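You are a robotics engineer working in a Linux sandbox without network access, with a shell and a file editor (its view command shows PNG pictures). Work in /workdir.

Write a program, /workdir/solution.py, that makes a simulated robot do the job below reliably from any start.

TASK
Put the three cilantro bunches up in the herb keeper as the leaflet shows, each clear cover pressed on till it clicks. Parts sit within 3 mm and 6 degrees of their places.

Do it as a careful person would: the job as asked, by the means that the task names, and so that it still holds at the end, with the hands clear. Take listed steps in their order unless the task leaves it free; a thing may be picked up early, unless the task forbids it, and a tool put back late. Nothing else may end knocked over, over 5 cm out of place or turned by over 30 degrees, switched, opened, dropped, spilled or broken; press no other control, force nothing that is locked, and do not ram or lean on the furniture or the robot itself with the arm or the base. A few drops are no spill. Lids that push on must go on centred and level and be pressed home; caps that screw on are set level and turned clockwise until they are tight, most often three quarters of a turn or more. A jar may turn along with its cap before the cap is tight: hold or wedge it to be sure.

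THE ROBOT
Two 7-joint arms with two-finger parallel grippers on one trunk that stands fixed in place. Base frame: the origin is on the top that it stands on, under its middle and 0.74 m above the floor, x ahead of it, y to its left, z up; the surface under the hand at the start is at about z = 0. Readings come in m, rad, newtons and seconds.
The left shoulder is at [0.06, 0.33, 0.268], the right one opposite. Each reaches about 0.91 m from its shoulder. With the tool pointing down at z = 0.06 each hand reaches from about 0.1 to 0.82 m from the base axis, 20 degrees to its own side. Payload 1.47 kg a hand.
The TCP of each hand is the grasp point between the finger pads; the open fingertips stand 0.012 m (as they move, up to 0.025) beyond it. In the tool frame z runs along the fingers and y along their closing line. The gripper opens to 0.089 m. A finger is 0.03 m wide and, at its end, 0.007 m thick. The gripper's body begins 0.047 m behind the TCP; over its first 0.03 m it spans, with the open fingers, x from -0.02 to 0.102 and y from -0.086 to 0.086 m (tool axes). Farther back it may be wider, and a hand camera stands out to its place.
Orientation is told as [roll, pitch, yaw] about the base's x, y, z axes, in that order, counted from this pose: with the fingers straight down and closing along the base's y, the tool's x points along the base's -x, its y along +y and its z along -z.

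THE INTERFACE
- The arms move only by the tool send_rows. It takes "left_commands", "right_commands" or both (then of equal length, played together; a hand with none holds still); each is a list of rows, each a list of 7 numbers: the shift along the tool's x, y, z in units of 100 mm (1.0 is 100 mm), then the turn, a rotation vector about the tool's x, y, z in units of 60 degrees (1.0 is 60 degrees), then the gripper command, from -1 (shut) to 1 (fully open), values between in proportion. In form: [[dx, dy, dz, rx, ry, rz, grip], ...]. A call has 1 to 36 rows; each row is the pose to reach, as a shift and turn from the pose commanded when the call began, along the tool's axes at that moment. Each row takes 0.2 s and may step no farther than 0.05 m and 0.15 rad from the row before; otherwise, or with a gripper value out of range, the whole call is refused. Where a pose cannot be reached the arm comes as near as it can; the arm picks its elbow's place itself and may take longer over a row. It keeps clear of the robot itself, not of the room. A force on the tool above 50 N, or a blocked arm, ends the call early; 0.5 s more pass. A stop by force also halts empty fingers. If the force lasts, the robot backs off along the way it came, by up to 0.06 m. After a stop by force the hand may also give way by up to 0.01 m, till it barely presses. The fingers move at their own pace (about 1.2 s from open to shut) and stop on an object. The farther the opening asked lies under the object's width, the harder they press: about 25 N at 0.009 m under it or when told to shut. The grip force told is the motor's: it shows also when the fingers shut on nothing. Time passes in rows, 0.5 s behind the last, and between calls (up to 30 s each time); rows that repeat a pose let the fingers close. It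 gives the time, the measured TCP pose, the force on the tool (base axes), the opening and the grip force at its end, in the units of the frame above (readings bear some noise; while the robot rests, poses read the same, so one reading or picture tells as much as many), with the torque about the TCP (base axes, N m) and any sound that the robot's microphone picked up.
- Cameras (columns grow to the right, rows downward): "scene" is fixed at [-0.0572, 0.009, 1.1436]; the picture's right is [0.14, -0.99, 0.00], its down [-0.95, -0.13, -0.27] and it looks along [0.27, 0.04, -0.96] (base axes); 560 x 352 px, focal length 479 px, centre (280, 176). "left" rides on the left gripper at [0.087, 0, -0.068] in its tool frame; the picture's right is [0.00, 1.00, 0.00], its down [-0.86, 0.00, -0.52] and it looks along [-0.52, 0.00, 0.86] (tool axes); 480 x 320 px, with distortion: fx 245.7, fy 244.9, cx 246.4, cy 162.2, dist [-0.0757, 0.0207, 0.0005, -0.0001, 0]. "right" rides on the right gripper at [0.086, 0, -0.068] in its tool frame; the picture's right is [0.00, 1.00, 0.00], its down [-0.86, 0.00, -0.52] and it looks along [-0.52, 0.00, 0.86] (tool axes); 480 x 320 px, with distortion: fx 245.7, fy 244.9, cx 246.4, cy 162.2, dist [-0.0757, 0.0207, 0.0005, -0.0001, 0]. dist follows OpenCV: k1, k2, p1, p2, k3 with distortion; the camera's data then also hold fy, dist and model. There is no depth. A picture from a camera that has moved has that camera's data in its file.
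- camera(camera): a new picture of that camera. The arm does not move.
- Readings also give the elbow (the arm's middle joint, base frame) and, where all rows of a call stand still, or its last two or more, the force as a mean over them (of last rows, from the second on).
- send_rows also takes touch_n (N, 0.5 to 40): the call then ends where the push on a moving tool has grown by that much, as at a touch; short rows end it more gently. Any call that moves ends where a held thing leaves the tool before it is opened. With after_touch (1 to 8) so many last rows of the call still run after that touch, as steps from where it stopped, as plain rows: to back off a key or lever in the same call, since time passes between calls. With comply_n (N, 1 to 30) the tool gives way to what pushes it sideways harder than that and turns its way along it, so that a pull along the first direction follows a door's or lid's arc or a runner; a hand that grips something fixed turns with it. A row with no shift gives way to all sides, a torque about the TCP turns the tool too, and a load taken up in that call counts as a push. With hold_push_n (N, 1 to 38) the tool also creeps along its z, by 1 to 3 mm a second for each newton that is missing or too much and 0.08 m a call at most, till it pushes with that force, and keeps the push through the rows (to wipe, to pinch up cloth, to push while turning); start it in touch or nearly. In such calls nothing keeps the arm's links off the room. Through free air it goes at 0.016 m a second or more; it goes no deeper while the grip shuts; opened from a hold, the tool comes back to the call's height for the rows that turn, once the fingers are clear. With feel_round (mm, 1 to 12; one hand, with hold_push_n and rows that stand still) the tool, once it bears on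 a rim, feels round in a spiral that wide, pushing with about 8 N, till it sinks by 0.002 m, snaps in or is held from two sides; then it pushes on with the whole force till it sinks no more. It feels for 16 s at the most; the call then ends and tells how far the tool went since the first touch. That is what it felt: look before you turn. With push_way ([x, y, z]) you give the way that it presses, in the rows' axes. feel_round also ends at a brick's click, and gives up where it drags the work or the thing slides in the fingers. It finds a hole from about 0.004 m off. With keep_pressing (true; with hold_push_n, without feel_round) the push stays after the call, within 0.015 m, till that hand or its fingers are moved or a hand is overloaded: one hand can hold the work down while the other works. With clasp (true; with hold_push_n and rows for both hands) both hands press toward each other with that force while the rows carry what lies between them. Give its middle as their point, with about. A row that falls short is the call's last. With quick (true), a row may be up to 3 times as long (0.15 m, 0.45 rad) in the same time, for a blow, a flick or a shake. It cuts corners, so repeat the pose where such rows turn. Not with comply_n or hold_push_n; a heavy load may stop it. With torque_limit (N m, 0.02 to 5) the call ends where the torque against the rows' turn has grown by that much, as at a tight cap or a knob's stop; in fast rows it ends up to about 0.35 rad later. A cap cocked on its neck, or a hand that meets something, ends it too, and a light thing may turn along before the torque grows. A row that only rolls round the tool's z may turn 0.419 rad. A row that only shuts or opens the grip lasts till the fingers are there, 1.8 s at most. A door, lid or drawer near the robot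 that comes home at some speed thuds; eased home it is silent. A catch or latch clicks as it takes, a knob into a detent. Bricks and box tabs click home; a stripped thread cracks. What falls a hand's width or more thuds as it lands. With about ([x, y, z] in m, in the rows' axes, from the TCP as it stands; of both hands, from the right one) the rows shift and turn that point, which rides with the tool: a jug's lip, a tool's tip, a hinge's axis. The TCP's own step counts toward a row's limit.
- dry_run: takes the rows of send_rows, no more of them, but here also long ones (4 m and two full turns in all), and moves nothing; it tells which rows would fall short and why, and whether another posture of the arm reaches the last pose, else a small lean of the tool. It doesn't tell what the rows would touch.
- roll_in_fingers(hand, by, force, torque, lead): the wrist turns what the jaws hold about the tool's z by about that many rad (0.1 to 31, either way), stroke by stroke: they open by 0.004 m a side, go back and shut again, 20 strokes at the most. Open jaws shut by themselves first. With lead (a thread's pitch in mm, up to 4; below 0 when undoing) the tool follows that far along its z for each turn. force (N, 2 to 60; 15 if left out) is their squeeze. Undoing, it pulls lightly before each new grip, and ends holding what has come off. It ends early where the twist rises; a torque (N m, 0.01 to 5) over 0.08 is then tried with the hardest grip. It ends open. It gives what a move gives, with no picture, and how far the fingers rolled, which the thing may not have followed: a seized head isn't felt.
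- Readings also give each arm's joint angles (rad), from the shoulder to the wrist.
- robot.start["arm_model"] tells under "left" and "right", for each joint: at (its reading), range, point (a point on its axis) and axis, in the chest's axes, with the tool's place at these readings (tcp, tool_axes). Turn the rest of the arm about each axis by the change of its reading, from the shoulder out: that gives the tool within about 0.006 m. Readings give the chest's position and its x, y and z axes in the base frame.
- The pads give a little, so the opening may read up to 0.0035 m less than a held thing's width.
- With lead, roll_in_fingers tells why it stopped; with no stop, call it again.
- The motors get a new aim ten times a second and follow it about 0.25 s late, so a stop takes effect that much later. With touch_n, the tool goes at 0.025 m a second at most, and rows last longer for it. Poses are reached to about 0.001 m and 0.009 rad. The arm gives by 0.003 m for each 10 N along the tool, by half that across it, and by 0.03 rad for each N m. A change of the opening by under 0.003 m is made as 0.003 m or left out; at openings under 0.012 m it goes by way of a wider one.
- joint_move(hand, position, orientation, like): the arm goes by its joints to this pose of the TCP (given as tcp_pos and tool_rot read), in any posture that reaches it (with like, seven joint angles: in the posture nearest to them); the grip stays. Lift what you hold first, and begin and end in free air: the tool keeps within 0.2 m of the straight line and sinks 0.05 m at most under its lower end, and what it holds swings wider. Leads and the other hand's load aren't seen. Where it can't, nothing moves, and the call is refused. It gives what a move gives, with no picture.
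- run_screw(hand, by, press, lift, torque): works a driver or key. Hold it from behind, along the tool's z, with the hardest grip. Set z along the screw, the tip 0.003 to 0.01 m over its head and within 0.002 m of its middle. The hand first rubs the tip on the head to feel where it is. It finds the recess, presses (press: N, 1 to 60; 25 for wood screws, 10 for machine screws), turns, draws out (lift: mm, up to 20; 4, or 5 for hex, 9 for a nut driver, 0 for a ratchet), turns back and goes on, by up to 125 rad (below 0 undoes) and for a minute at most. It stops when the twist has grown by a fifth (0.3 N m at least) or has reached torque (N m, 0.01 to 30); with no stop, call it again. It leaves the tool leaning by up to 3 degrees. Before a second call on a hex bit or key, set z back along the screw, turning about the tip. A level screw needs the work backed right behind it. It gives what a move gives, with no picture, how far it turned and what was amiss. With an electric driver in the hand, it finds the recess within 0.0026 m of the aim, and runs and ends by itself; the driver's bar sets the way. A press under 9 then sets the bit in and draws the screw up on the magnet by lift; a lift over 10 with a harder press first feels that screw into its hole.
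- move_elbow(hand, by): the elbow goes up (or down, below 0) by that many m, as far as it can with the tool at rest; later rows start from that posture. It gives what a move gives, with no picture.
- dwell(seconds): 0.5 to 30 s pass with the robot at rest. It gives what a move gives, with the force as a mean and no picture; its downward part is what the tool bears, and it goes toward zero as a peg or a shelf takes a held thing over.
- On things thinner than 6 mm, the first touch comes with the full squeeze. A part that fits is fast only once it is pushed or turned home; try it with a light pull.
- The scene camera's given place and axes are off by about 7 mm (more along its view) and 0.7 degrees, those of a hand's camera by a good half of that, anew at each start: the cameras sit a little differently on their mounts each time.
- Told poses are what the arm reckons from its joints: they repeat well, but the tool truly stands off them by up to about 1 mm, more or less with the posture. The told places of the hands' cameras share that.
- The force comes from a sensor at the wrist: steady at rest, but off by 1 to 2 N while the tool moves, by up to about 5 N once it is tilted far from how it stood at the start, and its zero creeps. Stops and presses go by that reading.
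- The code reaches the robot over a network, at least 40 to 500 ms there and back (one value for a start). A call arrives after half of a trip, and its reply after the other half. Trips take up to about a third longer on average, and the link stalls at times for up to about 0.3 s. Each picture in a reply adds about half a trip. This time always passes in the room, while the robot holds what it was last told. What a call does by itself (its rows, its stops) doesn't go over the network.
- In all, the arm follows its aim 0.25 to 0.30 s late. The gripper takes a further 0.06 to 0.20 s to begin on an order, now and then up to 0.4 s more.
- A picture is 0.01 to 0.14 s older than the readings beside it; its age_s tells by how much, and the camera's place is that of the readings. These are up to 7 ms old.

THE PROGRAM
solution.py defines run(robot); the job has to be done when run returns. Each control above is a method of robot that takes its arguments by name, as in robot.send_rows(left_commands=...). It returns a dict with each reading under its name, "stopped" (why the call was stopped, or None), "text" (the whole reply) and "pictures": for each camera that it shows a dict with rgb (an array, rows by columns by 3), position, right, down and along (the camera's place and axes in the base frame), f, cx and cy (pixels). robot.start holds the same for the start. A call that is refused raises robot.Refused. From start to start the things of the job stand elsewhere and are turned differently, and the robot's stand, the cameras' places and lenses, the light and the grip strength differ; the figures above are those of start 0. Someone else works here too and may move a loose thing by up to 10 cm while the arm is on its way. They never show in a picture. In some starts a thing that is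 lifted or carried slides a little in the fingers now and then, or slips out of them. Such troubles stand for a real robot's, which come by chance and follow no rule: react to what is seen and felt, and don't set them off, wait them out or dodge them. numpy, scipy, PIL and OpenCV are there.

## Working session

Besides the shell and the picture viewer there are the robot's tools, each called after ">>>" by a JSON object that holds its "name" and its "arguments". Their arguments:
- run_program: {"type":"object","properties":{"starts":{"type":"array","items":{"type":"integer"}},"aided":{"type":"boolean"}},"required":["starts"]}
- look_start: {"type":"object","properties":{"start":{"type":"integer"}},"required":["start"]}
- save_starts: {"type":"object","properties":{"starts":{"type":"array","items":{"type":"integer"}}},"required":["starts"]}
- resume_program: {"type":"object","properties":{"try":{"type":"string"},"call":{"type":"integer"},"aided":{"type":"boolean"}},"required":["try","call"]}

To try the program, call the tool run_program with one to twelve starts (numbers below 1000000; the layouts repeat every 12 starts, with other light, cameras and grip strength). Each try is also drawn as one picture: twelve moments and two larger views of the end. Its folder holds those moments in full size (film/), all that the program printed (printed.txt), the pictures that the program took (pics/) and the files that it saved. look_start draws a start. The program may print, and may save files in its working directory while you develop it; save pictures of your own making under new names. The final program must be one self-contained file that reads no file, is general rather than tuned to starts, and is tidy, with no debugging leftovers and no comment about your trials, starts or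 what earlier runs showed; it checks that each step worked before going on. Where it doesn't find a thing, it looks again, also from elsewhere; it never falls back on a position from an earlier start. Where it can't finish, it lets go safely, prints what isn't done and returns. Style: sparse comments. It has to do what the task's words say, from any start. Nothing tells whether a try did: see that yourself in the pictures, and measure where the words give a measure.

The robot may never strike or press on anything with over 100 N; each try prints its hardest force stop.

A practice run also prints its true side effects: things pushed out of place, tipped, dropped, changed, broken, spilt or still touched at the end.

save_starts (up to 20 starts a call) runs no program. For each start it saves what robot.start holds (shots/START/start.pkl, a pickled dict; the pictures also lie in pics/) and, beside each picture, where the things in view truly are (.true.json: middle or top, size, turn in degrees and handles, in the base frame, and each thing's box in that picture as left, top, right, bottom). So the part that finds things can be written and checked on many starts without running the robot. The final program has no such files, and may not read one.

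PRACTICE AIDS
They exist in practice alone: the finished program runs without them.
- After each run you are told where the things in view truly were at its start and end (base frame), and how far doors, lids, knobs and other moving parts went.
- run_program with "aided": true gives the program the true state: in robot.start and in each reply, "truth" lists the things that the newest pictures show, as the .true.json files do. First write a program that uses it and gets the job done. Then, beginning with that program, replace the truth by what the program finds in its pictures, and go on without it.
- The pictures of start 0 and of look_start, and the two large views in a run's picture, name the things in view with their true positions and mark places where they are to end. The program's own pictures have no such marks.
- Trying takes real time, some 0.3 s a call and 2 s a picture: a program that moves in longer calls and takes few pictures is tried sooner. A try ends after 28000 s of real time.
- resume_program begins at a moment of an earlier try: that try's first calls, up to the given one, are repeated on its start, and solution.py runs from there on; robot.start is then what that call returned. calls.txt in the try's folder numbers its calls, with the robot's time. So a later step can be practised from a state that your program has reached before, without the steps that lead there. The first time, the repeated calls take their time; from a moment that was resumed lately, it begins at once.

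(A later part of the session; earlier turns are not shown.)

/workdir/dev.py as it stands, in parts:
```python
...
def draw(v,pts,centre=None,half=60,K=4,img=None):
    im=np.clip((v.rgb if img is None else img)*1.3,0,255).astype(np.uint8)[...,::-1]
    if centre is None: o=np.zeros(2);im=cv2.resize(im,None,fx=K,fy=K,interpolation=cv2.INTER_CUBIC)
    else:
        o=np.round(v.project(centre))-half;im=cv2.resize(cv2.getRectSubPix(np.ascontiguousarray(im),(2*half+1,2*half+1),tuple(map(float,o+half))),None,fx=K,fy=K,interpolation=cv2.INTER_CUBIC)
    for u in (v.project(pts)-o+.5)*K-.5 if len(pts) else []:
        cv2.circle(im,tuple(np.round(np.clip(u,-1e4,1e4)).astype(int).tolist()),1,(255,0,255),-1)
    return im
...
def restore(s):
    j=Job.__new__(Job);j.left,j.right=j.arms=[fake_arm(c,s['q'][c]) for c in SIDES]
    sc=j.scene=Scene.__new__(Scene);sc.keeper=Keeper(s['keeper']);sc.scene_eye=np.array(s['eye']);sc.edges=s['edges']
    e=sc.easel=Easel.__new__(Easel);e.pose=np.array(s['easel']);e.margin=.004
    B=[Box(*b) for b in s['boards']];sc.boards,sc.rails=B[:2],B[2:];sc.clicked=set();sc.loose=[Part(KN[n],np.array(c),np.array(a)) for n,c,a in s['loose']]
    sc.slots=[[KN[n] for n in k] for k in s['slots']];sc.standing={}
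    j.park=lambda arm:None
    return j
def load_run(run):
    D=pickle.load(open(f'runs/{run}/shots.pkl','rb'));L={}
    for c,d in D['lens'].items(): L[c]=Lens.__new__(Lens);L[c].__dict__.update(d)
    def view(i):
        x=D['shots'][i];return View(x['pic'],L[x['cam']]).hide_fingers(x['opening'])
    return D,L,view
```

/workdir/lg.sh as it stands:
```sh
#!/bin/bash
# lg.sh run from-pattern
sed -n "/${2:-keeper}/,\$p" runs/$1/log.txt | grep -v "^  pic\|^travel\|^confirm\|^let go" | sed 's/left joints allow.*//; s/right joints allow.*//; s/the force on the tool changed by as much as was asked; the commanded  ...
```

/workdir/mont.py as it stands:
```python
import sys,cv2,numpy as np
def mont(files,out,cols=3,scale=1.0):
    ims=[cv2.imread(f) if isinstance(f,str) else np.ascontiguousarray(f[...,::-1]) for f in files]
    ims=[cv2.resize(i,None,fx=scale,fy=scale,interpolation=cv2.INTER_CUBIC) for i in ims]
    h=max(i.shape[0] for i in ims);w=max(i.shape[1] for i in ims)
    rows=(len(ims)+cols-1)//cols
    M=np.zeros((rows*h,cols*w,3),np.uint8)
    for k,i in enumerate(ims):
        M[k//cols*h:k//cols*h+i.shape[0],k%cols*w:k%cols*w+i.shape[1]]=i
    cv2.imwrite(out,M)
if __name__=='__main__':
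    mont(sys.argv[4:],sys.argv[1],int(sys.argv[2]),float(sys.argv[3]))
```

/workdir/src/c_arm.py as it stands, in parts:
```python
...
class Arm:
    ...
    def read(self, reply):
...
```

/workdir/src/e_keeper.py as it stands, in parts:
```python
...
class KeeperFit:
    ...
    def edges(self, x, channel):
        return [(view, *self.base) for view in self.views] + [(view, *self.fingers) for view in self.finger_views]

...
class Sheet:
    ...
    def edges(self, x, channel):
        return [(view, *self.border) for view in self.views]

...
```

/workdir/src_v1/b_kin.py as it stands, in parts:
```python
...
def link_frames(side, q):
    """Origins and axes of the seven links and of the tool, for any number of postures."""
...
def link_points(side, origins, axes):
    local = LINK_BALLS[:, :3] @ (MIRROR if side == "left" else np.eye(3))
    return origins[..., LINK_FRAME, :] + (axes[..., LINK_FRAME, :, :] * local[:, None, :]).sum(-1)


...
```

```bash
cd /workdir; cat dev_tail.py dev.py; ls runs
```

```text
# dev
import pickle,traceback,time
LOGF=open('log.txt','w');SAVED=[];TRUTH=[None];T0=time.process_time()
NAMES={'cup':'keeper cup','stem holder':'stem holder','bunch':'cilantro bunch','cover':'clear cover'}
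def log(*a):
    def f(x):
        if isinstance(x,np.ndarray): return np.round(x,4 if np.abs(x).max(initial=0)<1.0001 else 1).tolist()
        if isinstance(x,(float,np.floating)): return round(float(x),4)
        if isinstance(x,str) and 'tcp_pos' in x: return '|'.join(l for l in x.split('\n') if not l.startswith(('left_','right_','chest','time_s')) and 'joints allow' not in l)
        return x
    print(*map(f,a),file=LOGF,flush=True)
def report_part(tag,p):
    T=TRUTH[0]
    if not T: return
    m=p.at((p.kind.low+p.kind.high)/2);T=[t for t in T if t['name']==NAMES[p.kind.name]]
    if T:
        t=min(T,key=lambda t:norm(m-t['centre']));log('   TRUE',tag,p.kind.name,t['centre'],'tilt',t['tilt'],'est-true',np.round((m-t['centre'])*1000,1).tolist(),round(np.degrees(angle_between(p.axis,Z)),1))
def report(scene):
    log('loose',' '.join('%s(%d,%d,%d|%d|%.2f)'%(p.kind.name[:2],*np.round(p.centre*1000),round(np.degrees(angle_between(p.axis,Z))),p.met) for p in scene.loose),'cpu',round(time.process_time()-T0))
SNAPS=[]
def snap():
    j=JOB[0];c=j.scene
    SNAPS.append(dict(q={a.side:a.q for a in j.arms},keeper=c.keeper.pose,eye=c.scene_eye,edges=c.edges,easel=c.easel.pose,boards=[(b.centre,b.R,b.half) for b in c.boards+c.rails],
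        loose=[(p.kind.name,p.centre,p.axis) for p in c.loose],slots=[[k.name for k in s] for s in c.slots]));log('  snap',len(SNAPS)-1)
_choose=Job.choose
def _c(s,kind): snap();return _choose(s,kind)
Job.choose=_c
class Spy:
    def __init__(s,r): s.r=r;s.n=0
    def __getattr__(s,k):
        f=getattr(s.r,k)
        if k in('start','Refused'): return f
        def g(**a):
            r=f(**a);s.n+=1
            if r.get('truth'): TRUTH[0]=r['truth']['things'] if isinstance(r['truth'],dict) else r['truth']
            if k=='camera':
                A=[x for x in JOB[0].arms if x.side==a['camera']]
                SAVED.append(dict(call=s.n,cam=a['camera'],pic=r['pictures'][a['camera']],truth=TRUTH[0],opening=A[0].opening if A else None,q={x.side:x.q for x in JOB[0].arms},openings={x.side:x.opening for x in JOB[0].arms}));log('  pic',len(SAVED)-1,'call',s.n)
            if r.get('sound') or r.get('sounds'): log('  SOUND',s.n,r.get('sound') or r.get('sounds'))
            if r.get('stopped') and 'as was asked' not in r['stopped']: log('  STOP call',s.n,k,r['stopped'])
            return r
        return g
JOB=[None];_init=Job.__init__;_run=run
def _i(s,robot): _init(s,robot);JOB[0]=s
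Job.__init__=_i
def run(robot):
    try: _run(Spy(robot))
    except Exception: log(traceback.format_exc());print('EXC',traceback.format_exc().splitlines()[-1])
    finally:
        j=JOB[0];log('end cpu',time.process_time()-T0,'t',max(a.reply['time_s'] for a in j.arms))
        pickle.dump(dict(shots=SAVED,snaps=SNAPS,lens={a.side:dict(a.lens.__dict__) for a in j.arms},start=robot.start['pictures'],keeper=j.scene and j.scene.keeper.pose),open('shots.pkl','wb'))
import sys,time,pickle,glob,json
for f in sorted(glob.glob('src/*.py')): exec(compile(open(f).read(),f,'exec'))
np.set_printoptions(precision=4,suppress=True,linewidth=170)
from mont import mont
VERB=[True]
def log(*a):
    if VERB[0]: print(*[np.round(x,4).tolist() if isinstance(x,np.ndarray) else round(float(x),4) if isinstance(x,(float,np.floating)) else x for x in a])
report=report_part=lambda *a:None
def things(r):
    T=r['truth'];return T['things'] if isinstance(T,dict) else T
def load(s,run='007'):
    S=pickle.load(open(f'runs/{run}_start{s}/shots.pkl','rb'));st=pickle.load(open(f'shots/{s}/start.pkl','rb'))
    L={c:Arm(type('R',(),{'start':st}),c).lens for c in SIDES};sc=st['pictures']['scene'];L['scene']=Lens(sc)
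    pose,q=find_keeper(View(sc,L['scene']),[.35,0],[.15,.2],np.radians([-3,0,3]));pose,q=find_keeper(View(S[0]['pic'],L['right']),pose,[.04,.04],pose[2]+np.radians([-4,-2,0,2,4]));K=Keeper(pose)
    for c in ('right','left'): calibrate(K,L[c],[x['pic'] for x in S if x['cam']==c and x['tag']=='cal'])
    for x in S:
        x['view']=View(x['pic'],L[x['cam']])
        if x['cam']!='scene': x['view'].hide_fingers(.0888)
    return S,K,L
def draw(v,pts,centre=None,half=60,K=4,img=None):
    im=np.clip((v.rgb if img is None else img)*1.3,0,255).astype(np.uint8)[...,::-1]
    if centre is None: o=np.zeros(2);im=cv2.resize(im,None,fx=K,fy=K,interpolation=cv2.INTER_CUBIC)
    else:
        o=np.round(v.project(centre))-half;im=cv2.resize(cv2.getRectSubPix(np.ascontiguousarray(im),(2*half+1,2*half+1),tuple(map(float,o+half))),None,fx=K,fy=K,interpolation=cv2.INTER_CUBIC)
    for u in (v.project(pts)-o+.5)*K-.5 if len(pts) else []:
        cv2.circle(im,tuple(np.round(np.clip(u,-1e4,1e4)).astype(int).tolist()),1,(255,0,255),-1)
    return im
KN={k.name:k for k in KINDS}
def fake_arm(side,q,opening=.06):
    a=Arm.__new__(Arm);a.side=side;a.outward=1 if side=='left' else -1;a.q=np.array(q);a.p,a.R=tool_pose(side,a.q);a.opening=opening;a.grip=None;a.asked=opening;st=pickle.load(open('shots/0/start.pkl','rb'));a.lens=Arm(type('R',(),{'start':st}),side).lens;return a
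def restore(s):
    j=Job.__new__(Job);j.left,j.right=j.arms=[fake_arm(c,s['q'][c]) for c in SIDES]
    sc=j.scene=Scene.__new__(Scene);sc.keeper=Keeper(s['keeper']);sc.scene_eye=np.array(s['eye']);sc.edges=s['edges']
    e=sc.easel=Easel.__new__(Easel);e.pose=np.array(s['easel']);e.margin=.004
    B=[Box(*b) for b in s['boards']];sc.boards,sc.rails=B[:2],B[2:];sc.clicked=set();sc.loose=[Part(KN[n],np.array(c),np.array(a)) for n,c,a in s['loose']]
    sc.slots=[[KN[n] for n in k] for k in s['slots']];sc.standing={}
    j.park=lambda arm:None
    return j
def load_run(run):
    D=pickle.load(open(f'runs/{run}/shots.pkl','rb'));L={}
    for c,d in D['lens'].items(): L[c]=Lens.__new__(Lens);L[c].__dict__.update(d)
    def view(i):
        x=D['shots'][i];return View(x['pic'],L[x['cam']]).hide_fingers(x['opening'])
    return D,L,view
002_start1
003_start0
004_start3
005_start0
006_start3
007_start0
007_start1
007_start2
007_start5
007_start7
007_start8
008_start1
008_start5
009_start1
010_start1
011_start1
012_start1
013_start1
014_start1
015_start1
015_start2
015_start5
015_start7
016_start1
```

```bash
cd /workdir; ./lg.sh 015_start1 "take" 230 | head -120
```

```text
take left cup [0.2595, 0.2156, 0.04] [0.005, 0.0006, 1.0] grip [0.0043, 0.0, 0.0205] [-0.2588, 0.0, -0.9659] costs 0.048 0.1116 R [-0.229, -0.13, -0.9647] [0.8352, 0.4828, -0.2633]
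   TRUE before cup [0.26, 0.216, 0.039] tilt 0 est-true [-0.4, -0.5, 1.0] 0.5
at part [-0.5482, 0.3834, -0.1877] [-0.3, -0.2, -0.2]
shut 0.0556 27.6 [-0.3, -0.1, 0.0]
lifted 0.0556 27.2 [-0.2, -0.2, -0.8]
put 1 0.306 [-0.2241, -0.1294, -0.9659] [0.8365, 0.483, -0.2588]
watcher [-0.3035, -0.854, 0.4226] 0.23 across 0.6503 sight 0.0141 behind 1.0
held fits 0.5605 0.2218 [-5.9, -3.2, 17.6] 0.2616
hold [0.8733, 0.8606, 0.5712] 1.2838
   TRUE held cup [0.35, -0.073, 0.105] tilt 0 est-true [0.4, -0.7, 0.8] 1.2
base from here [0.5503, 0.0654, -0.0565, 0.1573] 0.7933
down [0.2, 0.5, 2.0] [-0.3, -0.2, -0.1]
   TRUE put cup [0.35, -0.074, 0.043] tilt 0 est-true [-0.1, -0.6, 0.6] 0.7
  snap 1
take left cup [0.2363, 0.1235, 0.0397] [0.004, 0.0038, 1.0] grip [0.0, 0.0, 0.0211] [0.0, 0.0, -1.0] costs 0.0 0.1685 R [-0.004, -0.0038, -1.0] [0.866, 0.5, -0.0054]
   TRUE before cup [0.236, 0.124, 0.039] tilt 0 est-true [0.4, -0.5, 0.9] 0.3
at part [-0.4566, 0.704, 0.6689] [-0.3, -0.7, -0.2]
shut 0.0549 27.6 [-0.9, 0.2, 3.0]
lifted 0.0549 27.1 [0.1, -0.3, -0.8]
put 0 0.1617 [0.0, 0.0, -1.0] [0.766, 0.6428, 0.0]
watcher [-0.0618, -0.9042, 0.4226] 0.29 across 0.7215 sight 0.0114 behind 1.0
held fits 0.5297 0.5297 [0.0, 0.0, 0.0] 0.5431
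hold [0.0834, -0.347, -0.6666] 2.2316
   TRUE held cup [0.351, 0.011, 0.104] tilt 1 est-true [-0.7, -0.2, 1.5] 2.2
base from here [0.4, 0.1, 1.8, 0.2] 0.7812
down [-0.2, 0.3, 1.4] [-0.2, -0.4, -0.2]
   TRUE put cup [0.351, 0.012, 0.043] tilt 0 est-true [-0.4, -0.5, 1.2] 0.5
  snap 2
take left cup [0.2173, 0.3186, 0.0401] [0.0023, -0.0062, 1.0] grip [0.0043, 0.0, 0.0205] [-0.2588, 0.0, -0.9659] costs 0.048 0.6043 R [-0.2455, -0.0825, -0.9659] [0.9071, 0.332, -0.2589]
   TRUE before cup [0.217, 0.319, 0.039] tilt 0 est-true [0.2, -0.5, 1.0] 0.3
at part [-0.3955, 0.4141, 0.686] [-0.3, -0.4, -0.3]
shut 0.0549 27.4 [-0.4, -0.2, 0.0]
lifted 0.0549 27.1 [-0.3, -0.3, -0.8]
refused 0 [1.4, 0.5, -2.0, 2.0, -1.8, -1.1, 1.8] [1.7, 0.3, -1.0, 1.9, -1.0, 0.2, 1.4]
put 2 0.6841 [-0.2432, -0.0885, -0.9659] [0.9077, 0.3304, -0.2588]
watcher [-0.5226, -0.7404, 0.4226] 0.23 across 0.5671 sight 0.0161 behind 1.0
held fits 0.5087 0.1828 [-3.5, -1.3, 13.5] 0.2728
hold [0.0875, -0.2142, -0.119] 2.8123
   TRUE held cup [0.35, -0.159, 0.104] tilt 0 est-true [-0.7, -0.5, 1.8] 2.6
base from here [0.5, -0.2, -1.4, 0.4] 0.735
down [0.5, 0.2, 2.1] [-0.1, -0.4, 0.2]
   TRUE put cup [0.351, -0.159, 0.043] tilt 0 est-true [-0.9, -0.1, 0.5] 0.6
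  snap 3
take left stem holder [0.3255, 0.0986, 0.0286] [-0.0059, -0.0039, 1.0] grip [0.0034, 0.0, 0.0186] [-0.2588, 0.0, -0.9659] costs 0.048 0.2389 R [-0.1237, -0.2204, -0.9675] [0.4845, 0.8375, -0.2527]
   TRUE before stem holder [0.325, 0.099, 0.028] tilt 0 est-true [0.4, -0.5, 0.7] 0.2
at part [0.1715, -0.2762, 0.2529] [-0.3, -0.4, -0.2]
shut 0.0464 28.0 [-0.5, -0.2, -0.1]
lifted 0.0464 27.7 [-0.4, -0.3, -0.7]
put 1 0.6533 [-0.1294, -0.2241, -0.9659] [0.483, 0.8365, -0.2588]
watcher [-0.0618, -0.9042, 0.4226] 0.23 across 0.4407 sight 0.0117 behind 1.0
held fits 0.5773 0.5212 [0.248, 0.3415, -0.1253] 0.7266
hold [0.2341, -0.1398, -0.1982] 0.6911
   TRUE held stem holder [0.35, -0.074, 0.134] tilt 0 est-true [-0.1, -1.1, 0.7] 0.8
base from here [0.4, -0.1, 4.2, 0.3] 0.7096
down [0.5, -0.5, -2.4] [-0.3, -0.3, -0.3]
   TRUE put stem holder [0.351, -0.074, 0.064] tilt 0 est-true [0.0, -0.1, 0.6] 0.4
  snap 4
take left stem holder [0.3956, 0.1744, 0.0284] [0.0038, 0.004, 1.0] grip [0.0034, 0.0, 0.0186] [-0.2588, 0.0, -0.9659] costs 0.048 0.1173 R [-0.1331, -0.228, -0.9645] [0.482, 0.8355, -0.264]
   TRUE before stem holder [0.396, 0.175, 0.028] tilt 0 est-true [-0.3, -0.7, 0.6] 0.2
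at part [-0.4366, -0.8035, -0.2814] [-0.4, -0.1, -0.1]
shut 0.0456 27.1 [-0.4, -0.3, -0.1]
lifted 0.0456 27.6 [-0.3, -0.4, -0.6]
put 0 0.6863 [-0.1294, -0.2241, -0.9659] [0.483, 0.8365, -0.2588]
watcher [-0.703, -0.572, 0.4226] 0.23 across 0.3571 sight 0.0138 behind 1.0
held fits 0.5616 0.5616 [0.0, 0.0, 0.0] 0.7449
hold [-0.3935, -0.6201, 0.3312] 1.5416
   TRUE held stem holder [0.35, 0.011, 0.134] tilt 0 est-true [-0.5, -0.8, 1.1] 1.5
base from here [0.2, 0.1, 1.1, -0.3] 0.5995
down [0.3, 0.6, -1.9] [-0.3, -0.3, -0.2]
   TRUE put stem holder [0.351, 0.012, 0.064] tilt 0 est-true [-0.7, -0.2, 0.3] 0.2
  snap 5
take left stem holder [0.4145, 0.2766, 0.0285] [-0.007, 0.0011, 1.0] grip [0.0034, 0.0, 0.0186] [-0.2588, 0.0, -0.9659] costs 0.048 0.1169 R [-0.1226, -0.2252, -0.9666] [0.4848, 0.8362, -0.2564]
   TRUE before stem holder [0.415, 0.277, 0.028] tilt 0 est-true [-0.6, -0.4, 0.4] 0.1
at part [0.3701, 0.1117, -0.0586] [-0.1, -0.4, -0.1]
shut 0.046 26.9 [-0.4, -0.6, 0.1]
lifted 0.046 27.1 [-0.2, -0.5, -0.4]
put 2 0.7254 [-0.1294, -0.2241, -0.9659] [0.483, 0.8365, -0.2588]
watcher [-0.703, -0.572, 0.4226] 0.23 across 0.3552 sight 0.014 behind 1.0
held fits 0.6441 0.4512 [-0.1, 0.1, 1.3] 0.8027
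hold [0.4254, -0.1114, 0.1863] 0.3881
   TRUE held stem holder [0.35, -0.158, 0.134] tilt 0 est-true [0.2, -0.6, 0.6] 0.3
base from here [0.7, 0.1, -3.2, 0.4] 0.7248
down [0.1, -0.0, -1.9] [-0.3, -0.1, -0.2]
   TRUE put stem holder [0.351, -0.159, 0.064] tilt 0 est-true [-0.5, -0.0, 0.5] 0.4
  snap 6
take right bunch [0.2892, -0.298, 0.0314] [1.0, -0.0008, -0.0044] grip [-0.0139, 0.0, 0.0032] [-0.8192, 0.0, -0.5736] costs 0.5403 1.1596 R [-0.5772, 0.0005, -0.8166] [-0.8166, 0.0007, 0.5772]
   TRUE before bunch [0.3, -0.298, 0.03] tilt 90 est-true [-1.0, -0.0, 2.4] 89.4
at part [-0.105, -0.2377, -0.1548] [-0.5, 0.0, 0.4]
shut 0.0112 11.1 [-0.6, -0.1, 0.5]
lifted 0.0112 11.4 [-0.4, -0.6, 0.2]
  STOP call 196 joint_move stopped (right hand): the arm was blocked (forearm on something outside); the commanded pose is now the measured one
TROUBLE the arm was stopped on its way: stopped (right hand): the arm was blocked (forearm on something outside); the commanded pose is now the measured one [0.2872, -0.2974, 0.172]
  STOP call 199 joint_move stopped (right hand): the arm was blocked (forearm on something outside); the commanded pose is now the measured one
TROUBLE the arm was stopped on its way: stopped (right hand): the arm was blocked (forearm on something outside); the commanded pose is now the measured one [0.3257, -0.2897, 0.1831]
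  STOP call 202 joint_move stopped (right hand): the arm was blocked (forearm on something outside); the commanded pose is now the measured one
TROUBLE the arm was stopped on its way: stopped (right hand): the arm was blocked (forearm on something outside); the commanded pose is now the measured one [0.3314, -0.2904, 0.1812]
  STOP call 205 joint_move stopped (right hand): the arm was blocked (forearm on something outside); the commanded pose is now the measured one
TROUBLE the arm was stopped on its way: stopped (right hand): the arm was blocked (forearm on something outside); the commanded pose is now the measured one [0.3466, -0.2927, 0.1764]
lay down [0.58, -0.283, 0.021] [0.0, 1.0, 0.0]
loose co(443,-554,37|89|0.70) bu(580,-283,21|90|0.00) bu(290,-371,32|88|0.81) bu(291,-445,31|88|0.82) co(423,-235,37|90|0.67) co(451,-216,29|91|0.62) cpu 103
loose co(443,-554,37|89|0.70) bu(290,-371,32|88|0.81) bu(291,-445,31|88|0.82) bu(581,-281,19|90|0.69) co(421,-236,38|90|0.72) co(449,-215,29|90|0.56) cpu 104
  snap 7
take right bunch [0.2908, -0.4451, 0.0314] [0.9985, 0.0319, 0.0435] grip [-0.0139, 0.0, 0.0032] [-0.8192, 0.0, -0.5736] costs 0.5403 0.7713 R [-0.5371, -0.0172, -0.8433] [-0.8429, -0.027, 0.5374]
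   TRUE before bunch [0.3, -0.448, 0.03] tilt 90 est-true [0.8, 0.4, -1.2] 88.8
at part [-0.0286, -0.1701, 0.2255] [0.0, -0.3, 0.7]
shut 0.0112 11.4 [0.0, -0.2, 0.8]
lifted 0.0112 11.2 [0.0, -0.3, 0.4]
refused 0 [1.5, 0.6, -1.9, 2.4, 0.2, 1.5, 2.4] [1.0, 0.2, -0.8, 2.0, -0.2, 1.8, 0.7]
put 1 1.8093 [0.4096, -0.7094, -0.5736] [-0.2868, 0.4967, -0.8192]
watcher [0.7744, 0.4709, 0.4226] 0.23 across 0.9998 sight 0.0128 behind 1.0
held fits 0.4267 0.4267 [0.0, 0.0, 0.0] 0.1679
hold [1.7, -1.6, -0.9] 1.264
   TRUE held bunch [0.35, -0.073, 0.198] tilt 1 est-true [1.8, -2.3, 0.0] 1.3
base from here [0.1, 0.2, -1.8, -0.2] 0.6112
down [0.1489, -0.5339, 0.256] [-0.6, -0.2, 0.3]
lean [0.0217, -0.0544, 0.9983] 0.7719 0.1332
  snap 8
take right bunch [0.2903, -0.3709, 0.0316] [0.9992, 0.02, 0.0359] grip [0.0097, 0.0, 0.0103] [0.9659, 0.0, -0.2588] costs 0.4583 0.464 R [-0.2239, -0.0045, -0.9746] [0.9744, 0.0195, -0.224]
   TRUE before bunch [0.3, -0.373, 0.03] tilt 90 est-true [0.3, 0.5, -1.1] 89.2
at part [0.0132, 0.0212, 0.0864] [-0.2, -0.5, 0.4]
```

```bash
cd /workdir; ls runs/016_start1/pics runs/015_start1 | head -40; grep -n "TROUBLE" runs/015_start*/log.txt | cut -c1-200 | head -70
```

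```text
runs/015_start1:
calls.txt
film
film.png
log.txt
pics
printed.txt
shots.pkl
solution.py

runs/016_start1/pics:
236_scene.json
236_scene.png
237_left.json
237_left.png
runs/015_start1/log.txt:226:TROUBLE the arm was stopped on its way: stopped (right hand): the arm was blocked (forearm on something outside); the commanded pose is now the measured one [0.2872, -0.297
runs/015_start1/log.txt:228:TROUBLE the arm was stopped on its way: stopped (right hand): the arm was blocked (forearm on something outside); the commanded pose is now the measured one [0.3257, -0.289
runs/015_start1/log.txt:230:TROUBLE the arm was stopped on its way: stopped (right hand): the arm was blocked (forearm on something outside); the commanded pose is now the measured one [0.3314, -0.290
runs/015_start1/log.txt:232:TROUBLE the arm was stopped on its way: stopped (right hand): the arm was blocked (forearm on something outside); the commanded pose is now the measured one [0.3466, -0.292
runs/015_start1/log.txt:290:TROUBLE there is no way to the keeper with the bunch None
runs/015_start1/log.txt:361:TROUBLE the arm was stopped on its way: stopped (right hand): the arm was blocked (forearm on something outside); the commanded pose is now the measured one [0.1916, -0.142
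runs/015_start1/log.txt:444:TROUBLE the cover is not seen in its place [0.3498, -0.0742, 0.0655]
runs/015_start1/log.txt:812:TROUBLE the cover does not go into its place None
runs/015_start1/log.txt:1066:TROUBLE no cup is in sight [0.3498, -0.0742, 0.0]
runs/015_start1/log.txt:1281:TROUBLE no cup is in sight [0.3498, -0.0742, 0.0]
runs/015_start1/log.txt:1513:TROUBLE no cup is in sight [0.3498, -0.0742, 0.0]
runs/015_start1/log.txt:1746:TROUBLE no cup is in sight [0.3498, -0.0742, 0.0]
runs/015_start1/log.txt:1980:TROUBLE no cup is in sight [0.3498, -0.0742, 0.0]
runs/015_start1/log.txt:2185:TROUBLE the arm was stopped on its way: stopped (left hand): the force on the tool passed its limit at 50 N (the readings are from after the stop); the commanded pose is n
runs/015_start1/log.txt:2396:TROUBLE no cover can be reached [0.4216, -0.2359, 0.0378]
runs/015_start1/log.txt:2584:TROUBLE the stem holder could not be gripped [0.3877, -0.2242, 0.0498]
runs/015_start1/log.txt:2771:TROUBLE the stem holder could not be gripped [0.3871, -0.2253, 0.048]
runs/015_start1/log.txt:2956:TROUBLE the stem holder could not be gripped [0.3868, -0.2262, 0.0481]
runs/015_start1/log.txt:3138:TROUBLE the stem holder is not where it was [0.3863, -0.2273, 0.0481]
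runs/015_start1/log.txt:3327:TROUBLE the stem holder could not be gripped [0.3866, -0.2262, 0.0483]
runs/015_start1/log.txt:3581:TROUBLE no cover can be reached [0.4488, -0.247, 0.0381]
runs/015_start1/log.txt:3748:TROUBLE the cup could not be gripped [0.3486, -0.2482, 0.04]
runs/015_start2/log.txt:247:TROUBLE the stem holder could not be gripped [0.2106, 0.4244, 0.0244]
runs/015_start2/log.txt:292:TROUBLE there is no way to the keeper with the bunch None
runs/015_start2/log.txt:432:TROUBLE the cover is not seen in its place [0.2999, -0.0246, 0.0655]
runs/015_start2/log.txt:580:TROUBLE the arm was stopped on its way: stopped (left hand): the force on the tool passed its limit at 50 N (the readings are from after the stop); the commanded pose is no
runs/015_start2/log.txt:846:TROUBLE no cup is in sight [0.2999, -0.0246, 0.0]
runs/015_start2/log.txt:1089:TROUBLE no cup is in sight [0.2999, -0.0246, 0.0]
runs/015_start2/log.txt:1292:TROUBLE the stem holder could not be gripped [0.4253, -0.0501, 0.0259]
runs/015_start2/log.txt:1389:TROUBLE the arm was stopped on its way: stopped (left hand): the force on the tool passed its limit at 50 N (the readings are from after the stop); the commanded pose is n
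runs/015_start2/log.txt:1391:TROUBLE the arm was stopped on its way: stopped (left hand): the force on the tool passed its limit at 56 N (the readings are from after the stop); the commanded pose is n
runs/015_start2/log.txt:1421:TROUBLE the arm was stopped on its way: stopped (left hand): the force on the tool passed its limit at 50 N (the readings are from after the stop); the commanded pose is n
runs/015_start2/log.txt:1453:TROUBLE the arm was stopped on its way: stopped (left hand): the force on the tool passed its limit at 50 N (the readings are from after the stop); the commanded pose is n
runs/015_start2/log.txt:1660:TROUBLE the cover is not seen in its place [0.2999, 0.0604, 0.0655]
runs/015_start2/log.txt:1838:TROUBLE no cover can be reached [0.3985, -0.1745, 0.0287]
runs/015_start2/log.txt:2050:TROUBLE the stem holder could not be gripped [0.425, -0.0509, 0.0254]
runs/015_start2/log.txt:2280:TROUBLE no cover can be reached [0.3991, -0.1751, 0.0273]
runs/015_start2/log.txt:2495:TROUBLE the stem holder could not be gripped [0.4241, -0.0508, 0.0263]
runs/015_start2/log.txt:2707:TROUBLE the stem holder could not be gripped [0.4407, -0.0313, 0.0274]
runs/015_start2/log.txt:2909:TROUBLE no cover can be reached [0.3989, -0.1751, 0.0278]
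runs/015_start5/log.txt:89:TROUBLE the cup is not seen in its place [0.2989, -0.0743, 0.043]
runs/015_start5/log.txt:252:TROUBLE the cup does not go into its place None
runs/015_start5/log.txt:288:TROUBLE the cup slipped out of the fingers [0.5812, -0.2343, 0.1228]
runs/015_start5/log.txt:366:TROUBLE the cup does not go into its place None
runs/015_start5/log.txt:454:TROUBLE the cup does not go into its place None
runs/015_start5/log.txt:490:TROUBLE the cup could not be gripped [0.5795, -0.1302, 0.0296]
runs/015_start5/log.txt:566:TROUBLE the cup does not go into its place None
runs/015_start5/log.txt:654:TROUBLE the cup does not go into its place None
runs/015_start5/log.txt:745:TROUBLE the cup does not go into its place None
runs/015_start5/log.txt:835:TROUBLE the cup does not go into its place None
runs/015_start7/log.txt:199:TROUBLE the stem holder could not be gripped [0.3442, 0.3964, 0.0215]
runs/015_start7/log.txt:216:TROUBLE the stem holder could not be gripped [0.3458, 0.3964, 0.023]
runs/015_start7/log.txt:233:TROUBLE the stem holder could not be gripped [0.3459, 0.3962, 0.0234]
runs/015_start7/log.txt:250:TROUBLE the stem holder could not be gripped [0.3455, 0.3959, 0.0224]
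runs/015_start7/log.txt:267:TROUBLE the stem holder could not be gripped [0.3457, 0.3963, 0.0226]
runs/015_start7/log.txt:284:TROUBLE the stem holder could not be gripped [0.3458, 0.3956, 0.0232]
runs/015_start7/log.txt:301:TROUBLE the stem holder could not be gripped [0.3442, 0.3962, 0.022]
runs/015_start7/log.txt:318:TROUBLE the stem holder could not be gripped [0.3447, 0.3963, 0.0214]
runs/015_start7/log.txt:418:TROUBLE the cover is not seen in its place [0.3498, -0.0735, 0.0655]
runs/015_start7/log.txt:667:TROUBLE the cover could not be gripped [0.5309, -0.2357, 0.0275]
runs/015_start7/log.txt:846:TROUBLE no cup is in sight [0.3498, -0.0735, 0.0]
runs/015_start7/log.txt:1028:TROUBLE no cup is in sight [0.3498, -0.0735, 0.0]
runs/015_start7/log.txt:1186:TROUBLE no cup is in sight [0.3498, -0.0735, 0.0]
runs/015_start7/log.txt:1352:TROUBLE no cup is in sight [0.3498, -0.0735, 0.0]
runs/015_start7/log.txt:1523:TROUBLE no cup is in sight [0.3498, -0.0735, 0.0]
runs/015_start7/log.txt:1710:TROUBLE no cup is in sight [0.3498, -0.0735, 0.0]
runs/015_start7/log.txt:1892:TROUBLE no cup is in sight [0.3498, -0.0735, 0.0]
runs/015_start7/log.txt:2114:TROUBLE the cover is not seen in its place [0.3498, 0.0115, 0.0655]
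runs/015_start7/log.txt:2298:TROUBLE no cover can be reached [0.5304, -0.2354, 0.028]
runs/015_start7/log.txt:2378:TROUBLE no bunch can be reached [0.2696, -0.4281, 0.0293]
```

View /workdir/runs/016_start1/pics/236_scene.png

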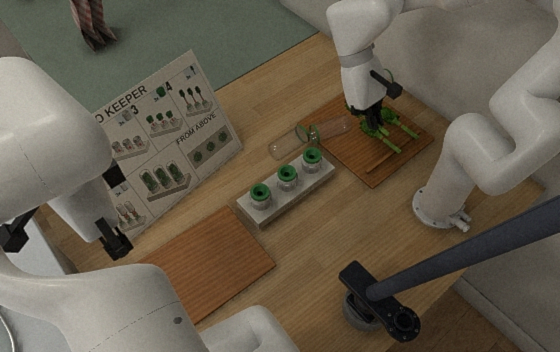

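View /workdir/runs/016_start1/pics/237_left.png

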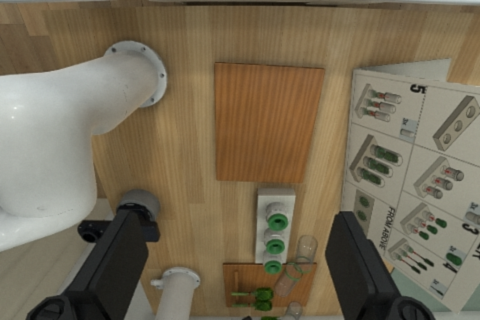

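```bash
cd /workdir; sed -n 192,206p runs/015_start1/calls.txt | cut -c1-330; sed -n 320,325p runs/015_start1/calls.txt | cut -c1-330; cat runs/016_start1/printed.txt | head -20 | cut -c1-400
```

```text
192 426.8 s send_rows
193 428.1 s send_rows
194 429.5 s send_rows
195 432.5 s send_rows
196 436.0 s joint_move
197 437.2 s dwell
198 438.4 s dwell
199 441.5 s joint_move
200 442.7 s dwell
201 443.9 s dwell
202 446.1 s joint_move
203 447.3 s dwell
204 448.6 s dwell
205 451.6 s joint_move
206 452.8 s dwell
320 771.3 s send_rows
321 772.4 s send_rows
322 775.6 s send_rows
323 778.4 s joint_move
324 779.6 s dwell
325 780.9 s dwell
{'stopped': 'stopped (right hand): the arm was blocked (forearm on something outside); the commanded pose is now the measured one', 'left_joint angles': [0.206, -0.829, -0.119, 2.135, -0.089, 1.829, 1.674], 'right_tcp_pos': [0.2855, -0.2973, 0.1723], 'right_tool_rot': [-0.007, 0.562, -0.017], 'right_joint angles': [1.234, -0.567, -1.052, 2.468, -0.278, 1.545, -2.646], 'right_elbow': [0.0581, -0.47
```

```bash
cd /workdir; cat > t3.py <<'E'
exec(open('dev.py').read())
D,L,view=load_run('015_start1')
j=restore(D['snaps'][6]);print(j.scene.edges,j.scene.keeper.pose)
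for q in ([1.234,-0.567,-1.052,2.468,-0.278,1.545,-2.646],[1.259,-0.531,-1.091,2.456,-0.25,1.569,-2.684],[1.387,0.025,-0.161,2.349,-0.903,1.352,-0.733]):
    q=np.array(q);o,a=link_frames('right',q);P=link_points('right',o,a);g=P[:,1]-LINK_BALLS[:,3]-j.scene.edges[1]
    i=g.argmin();print('elbow',o[3],'gap',g[i],LINK_FRAME[i],LINK_BALLS[i],P[i]);print([round(g[LINK_FRAME==f].min(),3) for f in range(6)], 'y4',a[3][:,1])
E
python3 t3.py; grep -n "^travel\|refused" runs/015_start1/log.txt | sed -n 50,75p | cut -c1-200; cat runs/016_start1/printed.txt | cut -c1-1500 | tail -5
```

```text
(np.float64(0.44600000000000006), np.float64(-0.5930000000000002)) [ 0.3498 -0.0742 -0.0014]
elbow [ 0.0583 -0.4729  0.5291] gap 0.01453803162431544 2 [ 0.0525 -0.065   0.      0.05  ] [ 0.073  -0.5285  0.4988]
[np.float64(0.205), np.float64(0.117), np.float64(0.015), np.float64(0.024), np.float64(0.139), np.float64(0.169)] y4 [-0.2259  0.8552  0.4664]
elbow [ 0.0652 -0.4656  0.5329] gap 0.020854601233181724 2 [ 0.0525 -0.065   0.      0.05  ] [ 0.0785 -0.5221  0.5037]
[np.float64(0.205), np.float64(0.121), np.float64(0.021), np.float64(0.03), np.float64(0.142), np.float64(0.169)] y4 [-0.2047  0.8697  0.4492]
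elbow [ 0.0791 -0.2734  0.5596] gap 0.20725855100200535 0 [ 0.    -0.015 -0.03   0.053] [ 0.0747 -0.3327  0.238 ]
[np.float64(0.207), np.float64(0.216), np.float64(0.247), np.float64(0.303), np.float64(0.487), np.float64(0.548)] y4 [-0.9412  0.338  -0.004 ]
235:travel right 1 miss 0.013 t 477.1
237:travel right 1 miss 0.0323 t 479.3
239:travel right 2 miss 0.0655 t 483.7
246:travel right 1 miss 0.0481 t 487.1
248:travel right 1 miss 0.0082 t 489.3
250:travel right 1 miss 0.0889 t 492.2
258:travel right 1 miss 0.0332 t 520.5
265:refused 0 [1.5, 0.6, -1.9, 2.4, 0.2, 1.5, 2.4] [1.0, 0.2, -0.8, 2.0, -0.2, 1.8, 0.7]
266:travel right 2 miss 0.002 t 547.2
268:travel left 1 miss 0.0133 t 550.0
281:travel left 1 miss 0.0379 t 566.4
283:travel right 2 miss 0.0056 t 601.5
291:travel right 1 miss 0.013 t 624.5
293:travel right 1 miss 0.0041 t 640.1
295:travel right 1 miss 0.0028 t 642.0
297:travel right 1 miss 0.0042 t 644.8
310:travel right 1 miss 0.0065 t 647.9
312:travel right 4 miss 0.026 t 661.0
314:travel right 3 miss 0.0587 t 667.6
319:travel right 1 miss 0.0416 t 671.0
321:travel right 2 miss 0.1128 t 676.0
323:travel right 2 miss 0.105 t 680.1
329:travel right 1 miss 0.024 t 694.0
336:travel right 2 miss 0.0086 t 717.2
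338:travel left 1 miss 0.0179 t 719.7
351:travel left 1 miss 0.0073 t 736.9
{'stopped': 'stopped (right hand): the arm was blocked (forearm on something outside); the commanded pose is now the measured one', 'left_joint angles': [0.206, -0.829, -0.119, 2.135, -0.089, 1.829, 1.674], 'right_tcp_pos': [0.2855, -0.2973, 0.1723], 'right_tool_rot': [-0.007, 0.562, -0.017], 'right_joint angles': [1.234, -0.567, -1.052, 2.468, -0.278, 1.545, -2.646], 'right_elbow': [0.0581, -0.4733, 0.5288]}
```

```bash
cd /workdir; sed -n 186,202p runs/015_start7/log.txt | cut -c1-260; sed -n 320,345p runs/015_start7/log.txt | grep -v "^travel\|^  pic" | cut -c1-260; echo; sed -n 236,292p runs/015_start2/log.txt | grep -v "^travel" | cut -c1-260
```

```text
  pic 43 call 160
  pic 44 call 161
confirm stem holder [0.3495, 0.0114, 0.0635] [-0.0134, -0.0038, 0.9999] 2 met 0.6896 0.6472
   TRUE put stem holder [0.349, 0.011, 0.064] tilt 0 est-true [0.5, 0.4, -0.5] 0.8
  snap 5
travel right 3 miss 0.0209 t 353.2
travel left 1 miss 0.1032 t 359.8
take left stem holder [0.3442, 0.3964, 0.0215] [-0.1138, 0.9841, 0.1367] grip [0.013, 0.0, 0.011] [-1.0, 0.0, -0.0] costs 1.9272 0.7298 R [-0.0157, 0.1358, -0.9906] [0.1138, -0.9841, -0.1367]
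travel left 1 miss 0.0791 t 367.4
  pic 45 call 172
confirm stem holder [0.3459, 0.3964, 0.0229] [-0.1098, 0.9833, 0.1452] 1 met 0.8402 0.8188
   TRUE before stem holder [0.345, 0.396, 0.022] tilt 83 est-true [0.6, 0.2, 1.2] 81.9
at part [-0.0, -1.0, 7.5] [-0.4, -1.1, -0.2]
TROUBLE the stem holder could not be gripped [0.3442, 0.3964, 0.0215]
travel left 1 miss 0.0359 t 384.8
  pic 46 call 179
travel left 1 miss 0.0284 t 388.1
confirm stem holder [0.3438, 0.3956, 0.0215] [-0.1138, 0.9842, 0.1356] 3 met 0.7378 0.8715
loose bu(280,-354,30|91|0.76) bu(288,-280,31|90|0.65) bu(269,-428,29|90|0.70) co(531,-235,28|89|0.64) co(446,-377,14|2|0.46) co(434,-467,13|1|0.51) st(344,396,21|82|0.74) cpu 124
  snap 13
take right bunch [0.2797, -0.3544, 0.03] [0.9898, -0.1418, -0.0151] grip [-0.0097, 0.0, 0.0103] [-0.9659, 0.0, -0.2588] costs 0.2083 0.9019 R [-0.2707, 0.0388, -0.9619] [-0.9522, 0.1364, 0.2734]
confirm bunch [0.2801, -0.3543, 0.0296] [0.9898, -0.1411, -0.019] 1 met 0.8705 0.8906
   TRUE before bunch [0.291, -0.355, 0.03] tilt 90 est-true [-0.5, -0.9, -0.3] 90.7
at part [-0.3746, 0.1168, -0.4904] [0.5, -0.2, 0.2]
shut 0.0112 9.3 [0.4, -0.2, 0.3]
lifted 0.0112 8.8 [0.5, -0.2, -0.4]
put 1 1.8984 [-0.8365, 0.483, -0.2588] [0.2241, -0.1294, -0.9659]
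watcher [0.417, 0.8047, 0.4226] 0.23 across 0.9992 sight 0.0178 behind 1.0
held fits 0.518 0.5134 [-0.0583, 0.0366, 0.0146] 0.0
hold [-1.1, 1.2, 2.1] 0.882
   TRUE held bunch [0.35, -0.074, 0.2] tilt 1 est-true [-1.4, 2.2, 1.1] 1.0

  pic 54 call 212
confirm stem holder [0.2997, 0.0598, 0.0639] [-0.0127, 0.0115, 0.9999] 2 met 0.6099 0.7516
   TRUE put stem holder [0.3, 0.061, 0.064] tilt 0 est-true [-0.3, -1.2, -0.1] 1.0
  snap 6
take left stem holder [0.2106, 0.4244, 0.0244] [-0.004, 0.3741, 0.9274] grip [0.0034, 0.0, 0.0236] [-0.2588, 0.0, -0.9659] costs 0.248 1.0765 R [0.0039, -0.1214, -0.9926] [0.001, -0.9926, 0.1214]
  pic 55 call 218
confirm stem holder [0.2102, 0.4248, 0.0226] [0.0048, 0.3648, 0.9311] 1 met 0.7572 0.9997
   TRUE before stem holder [0.21, 0.425, 0.024] tilt 22 est-true [0.5, -0.6, 0.1] 21.9
at part [-0.4, 5.1, 38.6] [-0.2, 0.2, 0.0]
TROUBLE the stem holder could not be gripped [0.2106, 0.4244, 0.0244]
  pic 56 call 226
  pic 57 call 228
  pic 58 call 230
confirm stem holder [0.2104, 0.4243, 0.0246] [0.0046, 0.3822, 0.9241] 3 met 0.7749 0.9342
loose bu(229,-408,29|89|0.66) bu(234,-259,32|90|0.69) bu(233,-333,29|90|0.67) co(373,-399,38|90|0.74) co(376,-157,30|89|0.62) co(480,-318,37|89|0.72) st(210,424,25|22|0.77) cpu 88
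  snap 7
take left stem holder [0.2104, 0.4243, 0.0246] [0.0046, 0.3822, 0.9241] grip [0.0065, 0.0, 0.0173] [-0.5, 0.0, -0.866] costs 0.1919 0.7485 R [-0.0908, 0.1241, -0.9881] [0.1481, -0.9795, -0.1367]
  pic 59 call 233
confirm stem holder [0.2097, 0.4256, 0.0226] [0.0139, 0.3698, 0.929] 1 met 0.8019 0.9951
   TRUE before stem holder [0.21, 0.425, 0.024] tilt 22 est-true [0.2, -0.7, 0.4] 22.4
at part [0.1599, -0.2326, 0.197] [-0.4, 0.0, 0.3]
shut 0.0452 19.6 [-0.3, -0.1, 0.4]
lifted 0.0452 19.2 [-0.1, 0.2, -0.2]
refused 1 [0.5, -0.6, -0.3, 2.3, 1.8, -0.3, 1.4] [0.8, 0.0, -0.3, 1.8, 1.0, 0.7, 0.8]
refused 2 [0.5, -0.6, -0.3, 2.3, 1.8, -0.3, 1.4] [0.7, -0.3, -0.3, 2.1, 1.4, 0.2, 1.1]
put 2 1.268 [-0.3214, 0.383, -0.866] [0.5567, -0.6634, -0.5]
watcher [-0.0618, -0.9042, 0.4226] 0.29 across 0.6929 sight 0.0071 behind 1.0
  pic 60 call 249
  pic 61 call 250
held fits 0.4719 0.4719 [0.0, 0.0, 0.0] 0.6578
hold [-0.258, 0.4194, 0.3729] 2.3307
   TRUE held stem holder [0.299, -0.108, 0.134] tilt 1 est-true [0.6, -1.6, 1.4] 2.4
base from here [0.2, -0.6, 2.6, 1.0] 0.6251
down [0.1, -0.4, -1.0] [-0.4, 0.4, 3.1]
  pic 62 call 255
  pic 63 call 256
confirm stem holder [0.3006, -0.1117, 0.0654] [-0.0064, 0.0105, 0.9999] 2 met 0.6972 0.4618
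   TRUE put stem holder [0.3, -0.109, 0.064] tilt 0 est-true [0.6, -2.7, 1.4] 0.7
  snap 8
take right bunch [0.2344, -0.2585, 0.0318] [0.999, -0.0437, 0.0029] grip [0.0097, 0.0, 0.0103] [0.9659, 0.0, -0.2588] costs 0.4583 0.9247 R [-0.2632, -0.1564, -0.952] [0.9638, -0.0871, -0.2521]
  pic 64 call 262
confirm bunch [0.2366, -0.2575, 0.0302] [0.999, -0.03, 0.0334] 1 met 0.7063 0.0
   TRUE before bunch [0.245, -0.26, 0.03] tilt 90 est-true [-2.0, 2.0, 0.0] 90.2
at part [-0.5981, -0.0025, 0.039] [0.0, -0.2, 1.2]
shut 0.0109 8.5 [0.0, -0.2, 1.2]
lifted 0.0109 9.1 [0.0, -0.3, 0.4]
TROUBLE there is no way to the keeper with the bunch None
```

```bash
cd /workdir; cat > t3.py <<'E'
exec(open('dev.py').read())
ims=[]
for run,ids in (('015_start7',(45,46,47)),('015_start2',(55,56,59))):
    D,L,view=load_run(run)
    for i in ids: ims.append(D['shots'][i]['pic']['rgb'])
mont(ims,'v/a.png',3,1.2)
E
python3 t3.py; sed -n 170,178p runs/015_start7/calls.txt; cat runs/015_start7/printed.txt | head -30 | cut -c1-250
```

```text
170 367.4 s joint_move
171 368.7 s send_rows
172 368.8 s camera
173 373.0 s send_rows
174 378.5 s send_rows
175 380.8 s send_rows
176 381.9 s dwell
177 383.1 s dwell
178 384.8 s joint_move
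```

View /workdir/v/a.png

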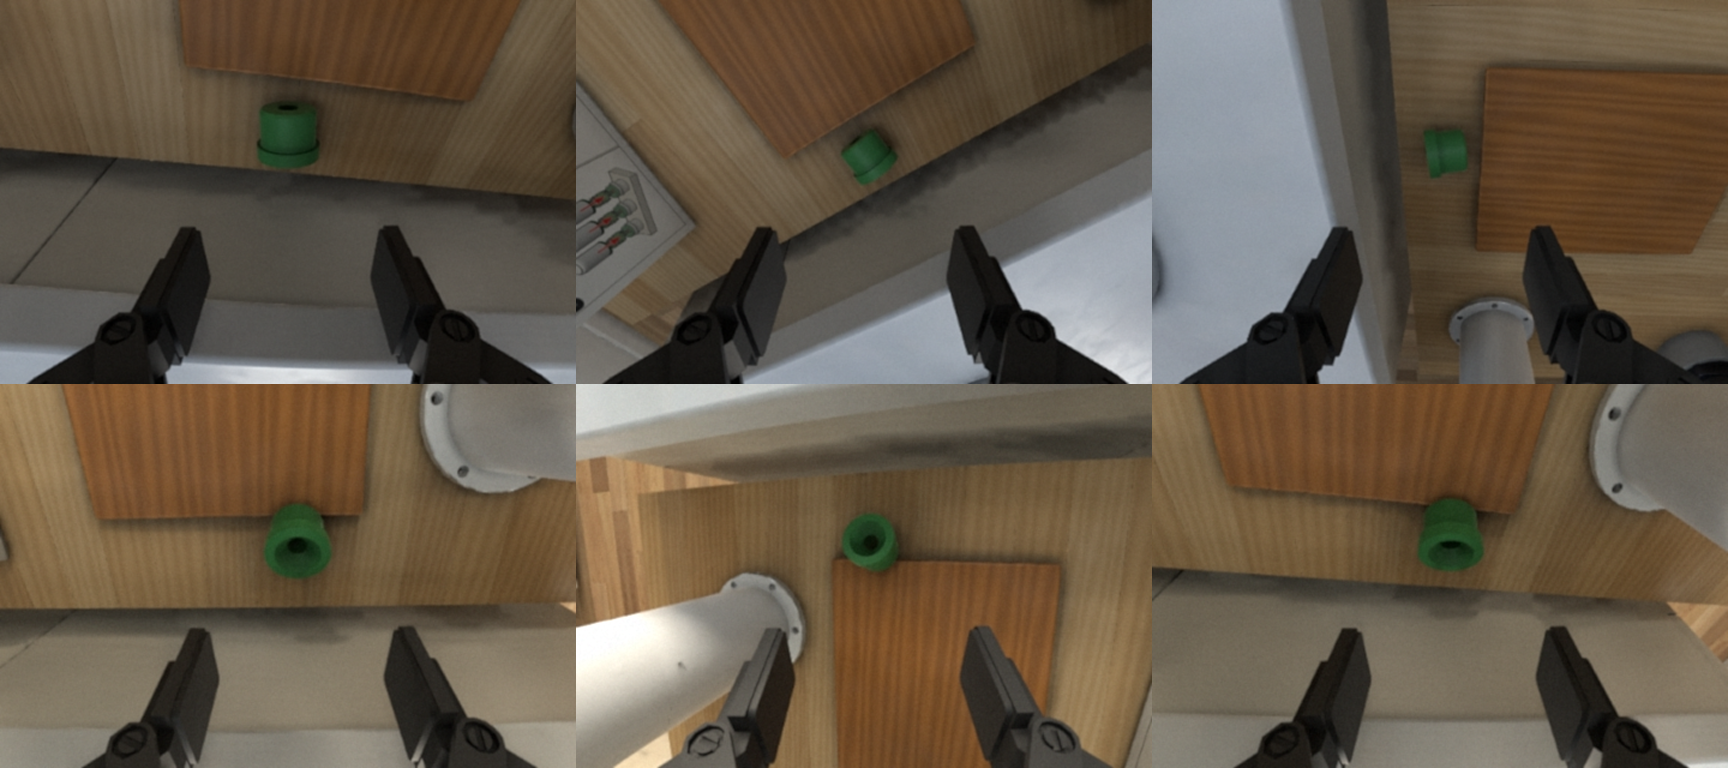

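```bash
cd /workdir; grep "at part" runs/015_start7/log.txt | sed -n 5,15p; grep -A0 "^take left stem" runs/015_start7/log.txt | cut -c1-220 | tail -8; cat > t3.py <<'E'
exec(open('dev.py').read())
ims=[]
for run,ids in (('015_start7',(45,46,47)),('015_start2',(55,56,59))):
    D,L,view=load_run(run);e=D['snaps'][0]['edges'][0];print(e,D['keeper'])
    for i in ids:
        v=view(i);xs=np.arange(0,.7,.01)
        pts=np.vstack([np.c_[xs,0*xs+e,0*xs+z] for z in (0,.13,.16)]);pts=pts[(pts-v.eye)@v.axes[:,2]>.02]
        ims.append(draw(v,pts,K=2)[...,::-1])
mont(ims,'v/a.png',3,.65)
E
python3 t3.py
```

```text
at part [-0.3306, -0.2538, 0.7021] [-0.6, -0.7, 0.2]
at part [-0.0, -1.0, 7.5] [-0.4, -1.1, -0.2]
at part [-0.1, -2.6, 17.5] [-0.5, -1.1, -0.2]
at part [0.1, -2.0, 12.8] [-1.2, -1.9, -0.1]
at part [-0.1, -2.2, 13.2] [-0.9, -2.4, -0.3]
at part [0.0, -2.5, 19.2] [-0.7, -1.0, -0.2]
at part [0.4, -3.2, 24.4] [-0.9, -1.1, 0.5]
at part [-0.2, -1.8, 9.5] [-0.7, -1.2, 0.4]
at part [0.2, -1.6, 9.9] [-0.6, -1.4, 0.7]
at part [-0.3746, 0.1168, -0.4904] [0.5, -0.2, 0.2]
at part [-0.1863, 0.1521, 0.4002] [0.8, -0.4, 0.0]
--
take left stem holder [0.3457, 0.3963, 0.0226] [-0.1154, 0.9857, 0.1231] grip [0.013, 0.0, 0.011] [-1.0, 0.0, -0.0] costs 1.9272 0.9578 R [-0.0143, 0.1223, -0.9924] [0.1154, -0.9857, -0.1231]
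--
take left stem holder [0.3458, 0.3956, 0.0232] [-0.1091, 0.987, 0.1179] grip [0.013, 0.0, 0.011] [-1.0, 0.0, -0.0] costs 1.9272 0.9558 R [-0.013, 0.1172, -0.993] [0.1091, -0.987, -0.1179]
--
take left stem holder [0.3442, 0.3962, 0.022] [-0.1084, 0.984, 0.1417] grip [0.013, 0.0, 0.011] [-1.0, 0.0, -0.0] costs 1.9272 0.6127 R [-0.0155, 0.1408, -0.9899] [0.1084, -0.984, -0.1417]
--
take left stem holder [0.3447, 0.3963, 0.0214] [-0.1103, 0.9849, 0.1334] grip [0.013, 0.0, 0.011] [-1.0, 0.0, -0.0] costs 1.9272 0.688 R [-0.0149, 0.1326, -0.9911] [0.1103, -0.9849, -0.1334]
0.44600000000000006 [ 0.3498 -0.0735 -0.0004]
0.4940000000000001 [ 0.2999 -0.0246 -0.001 ]
```

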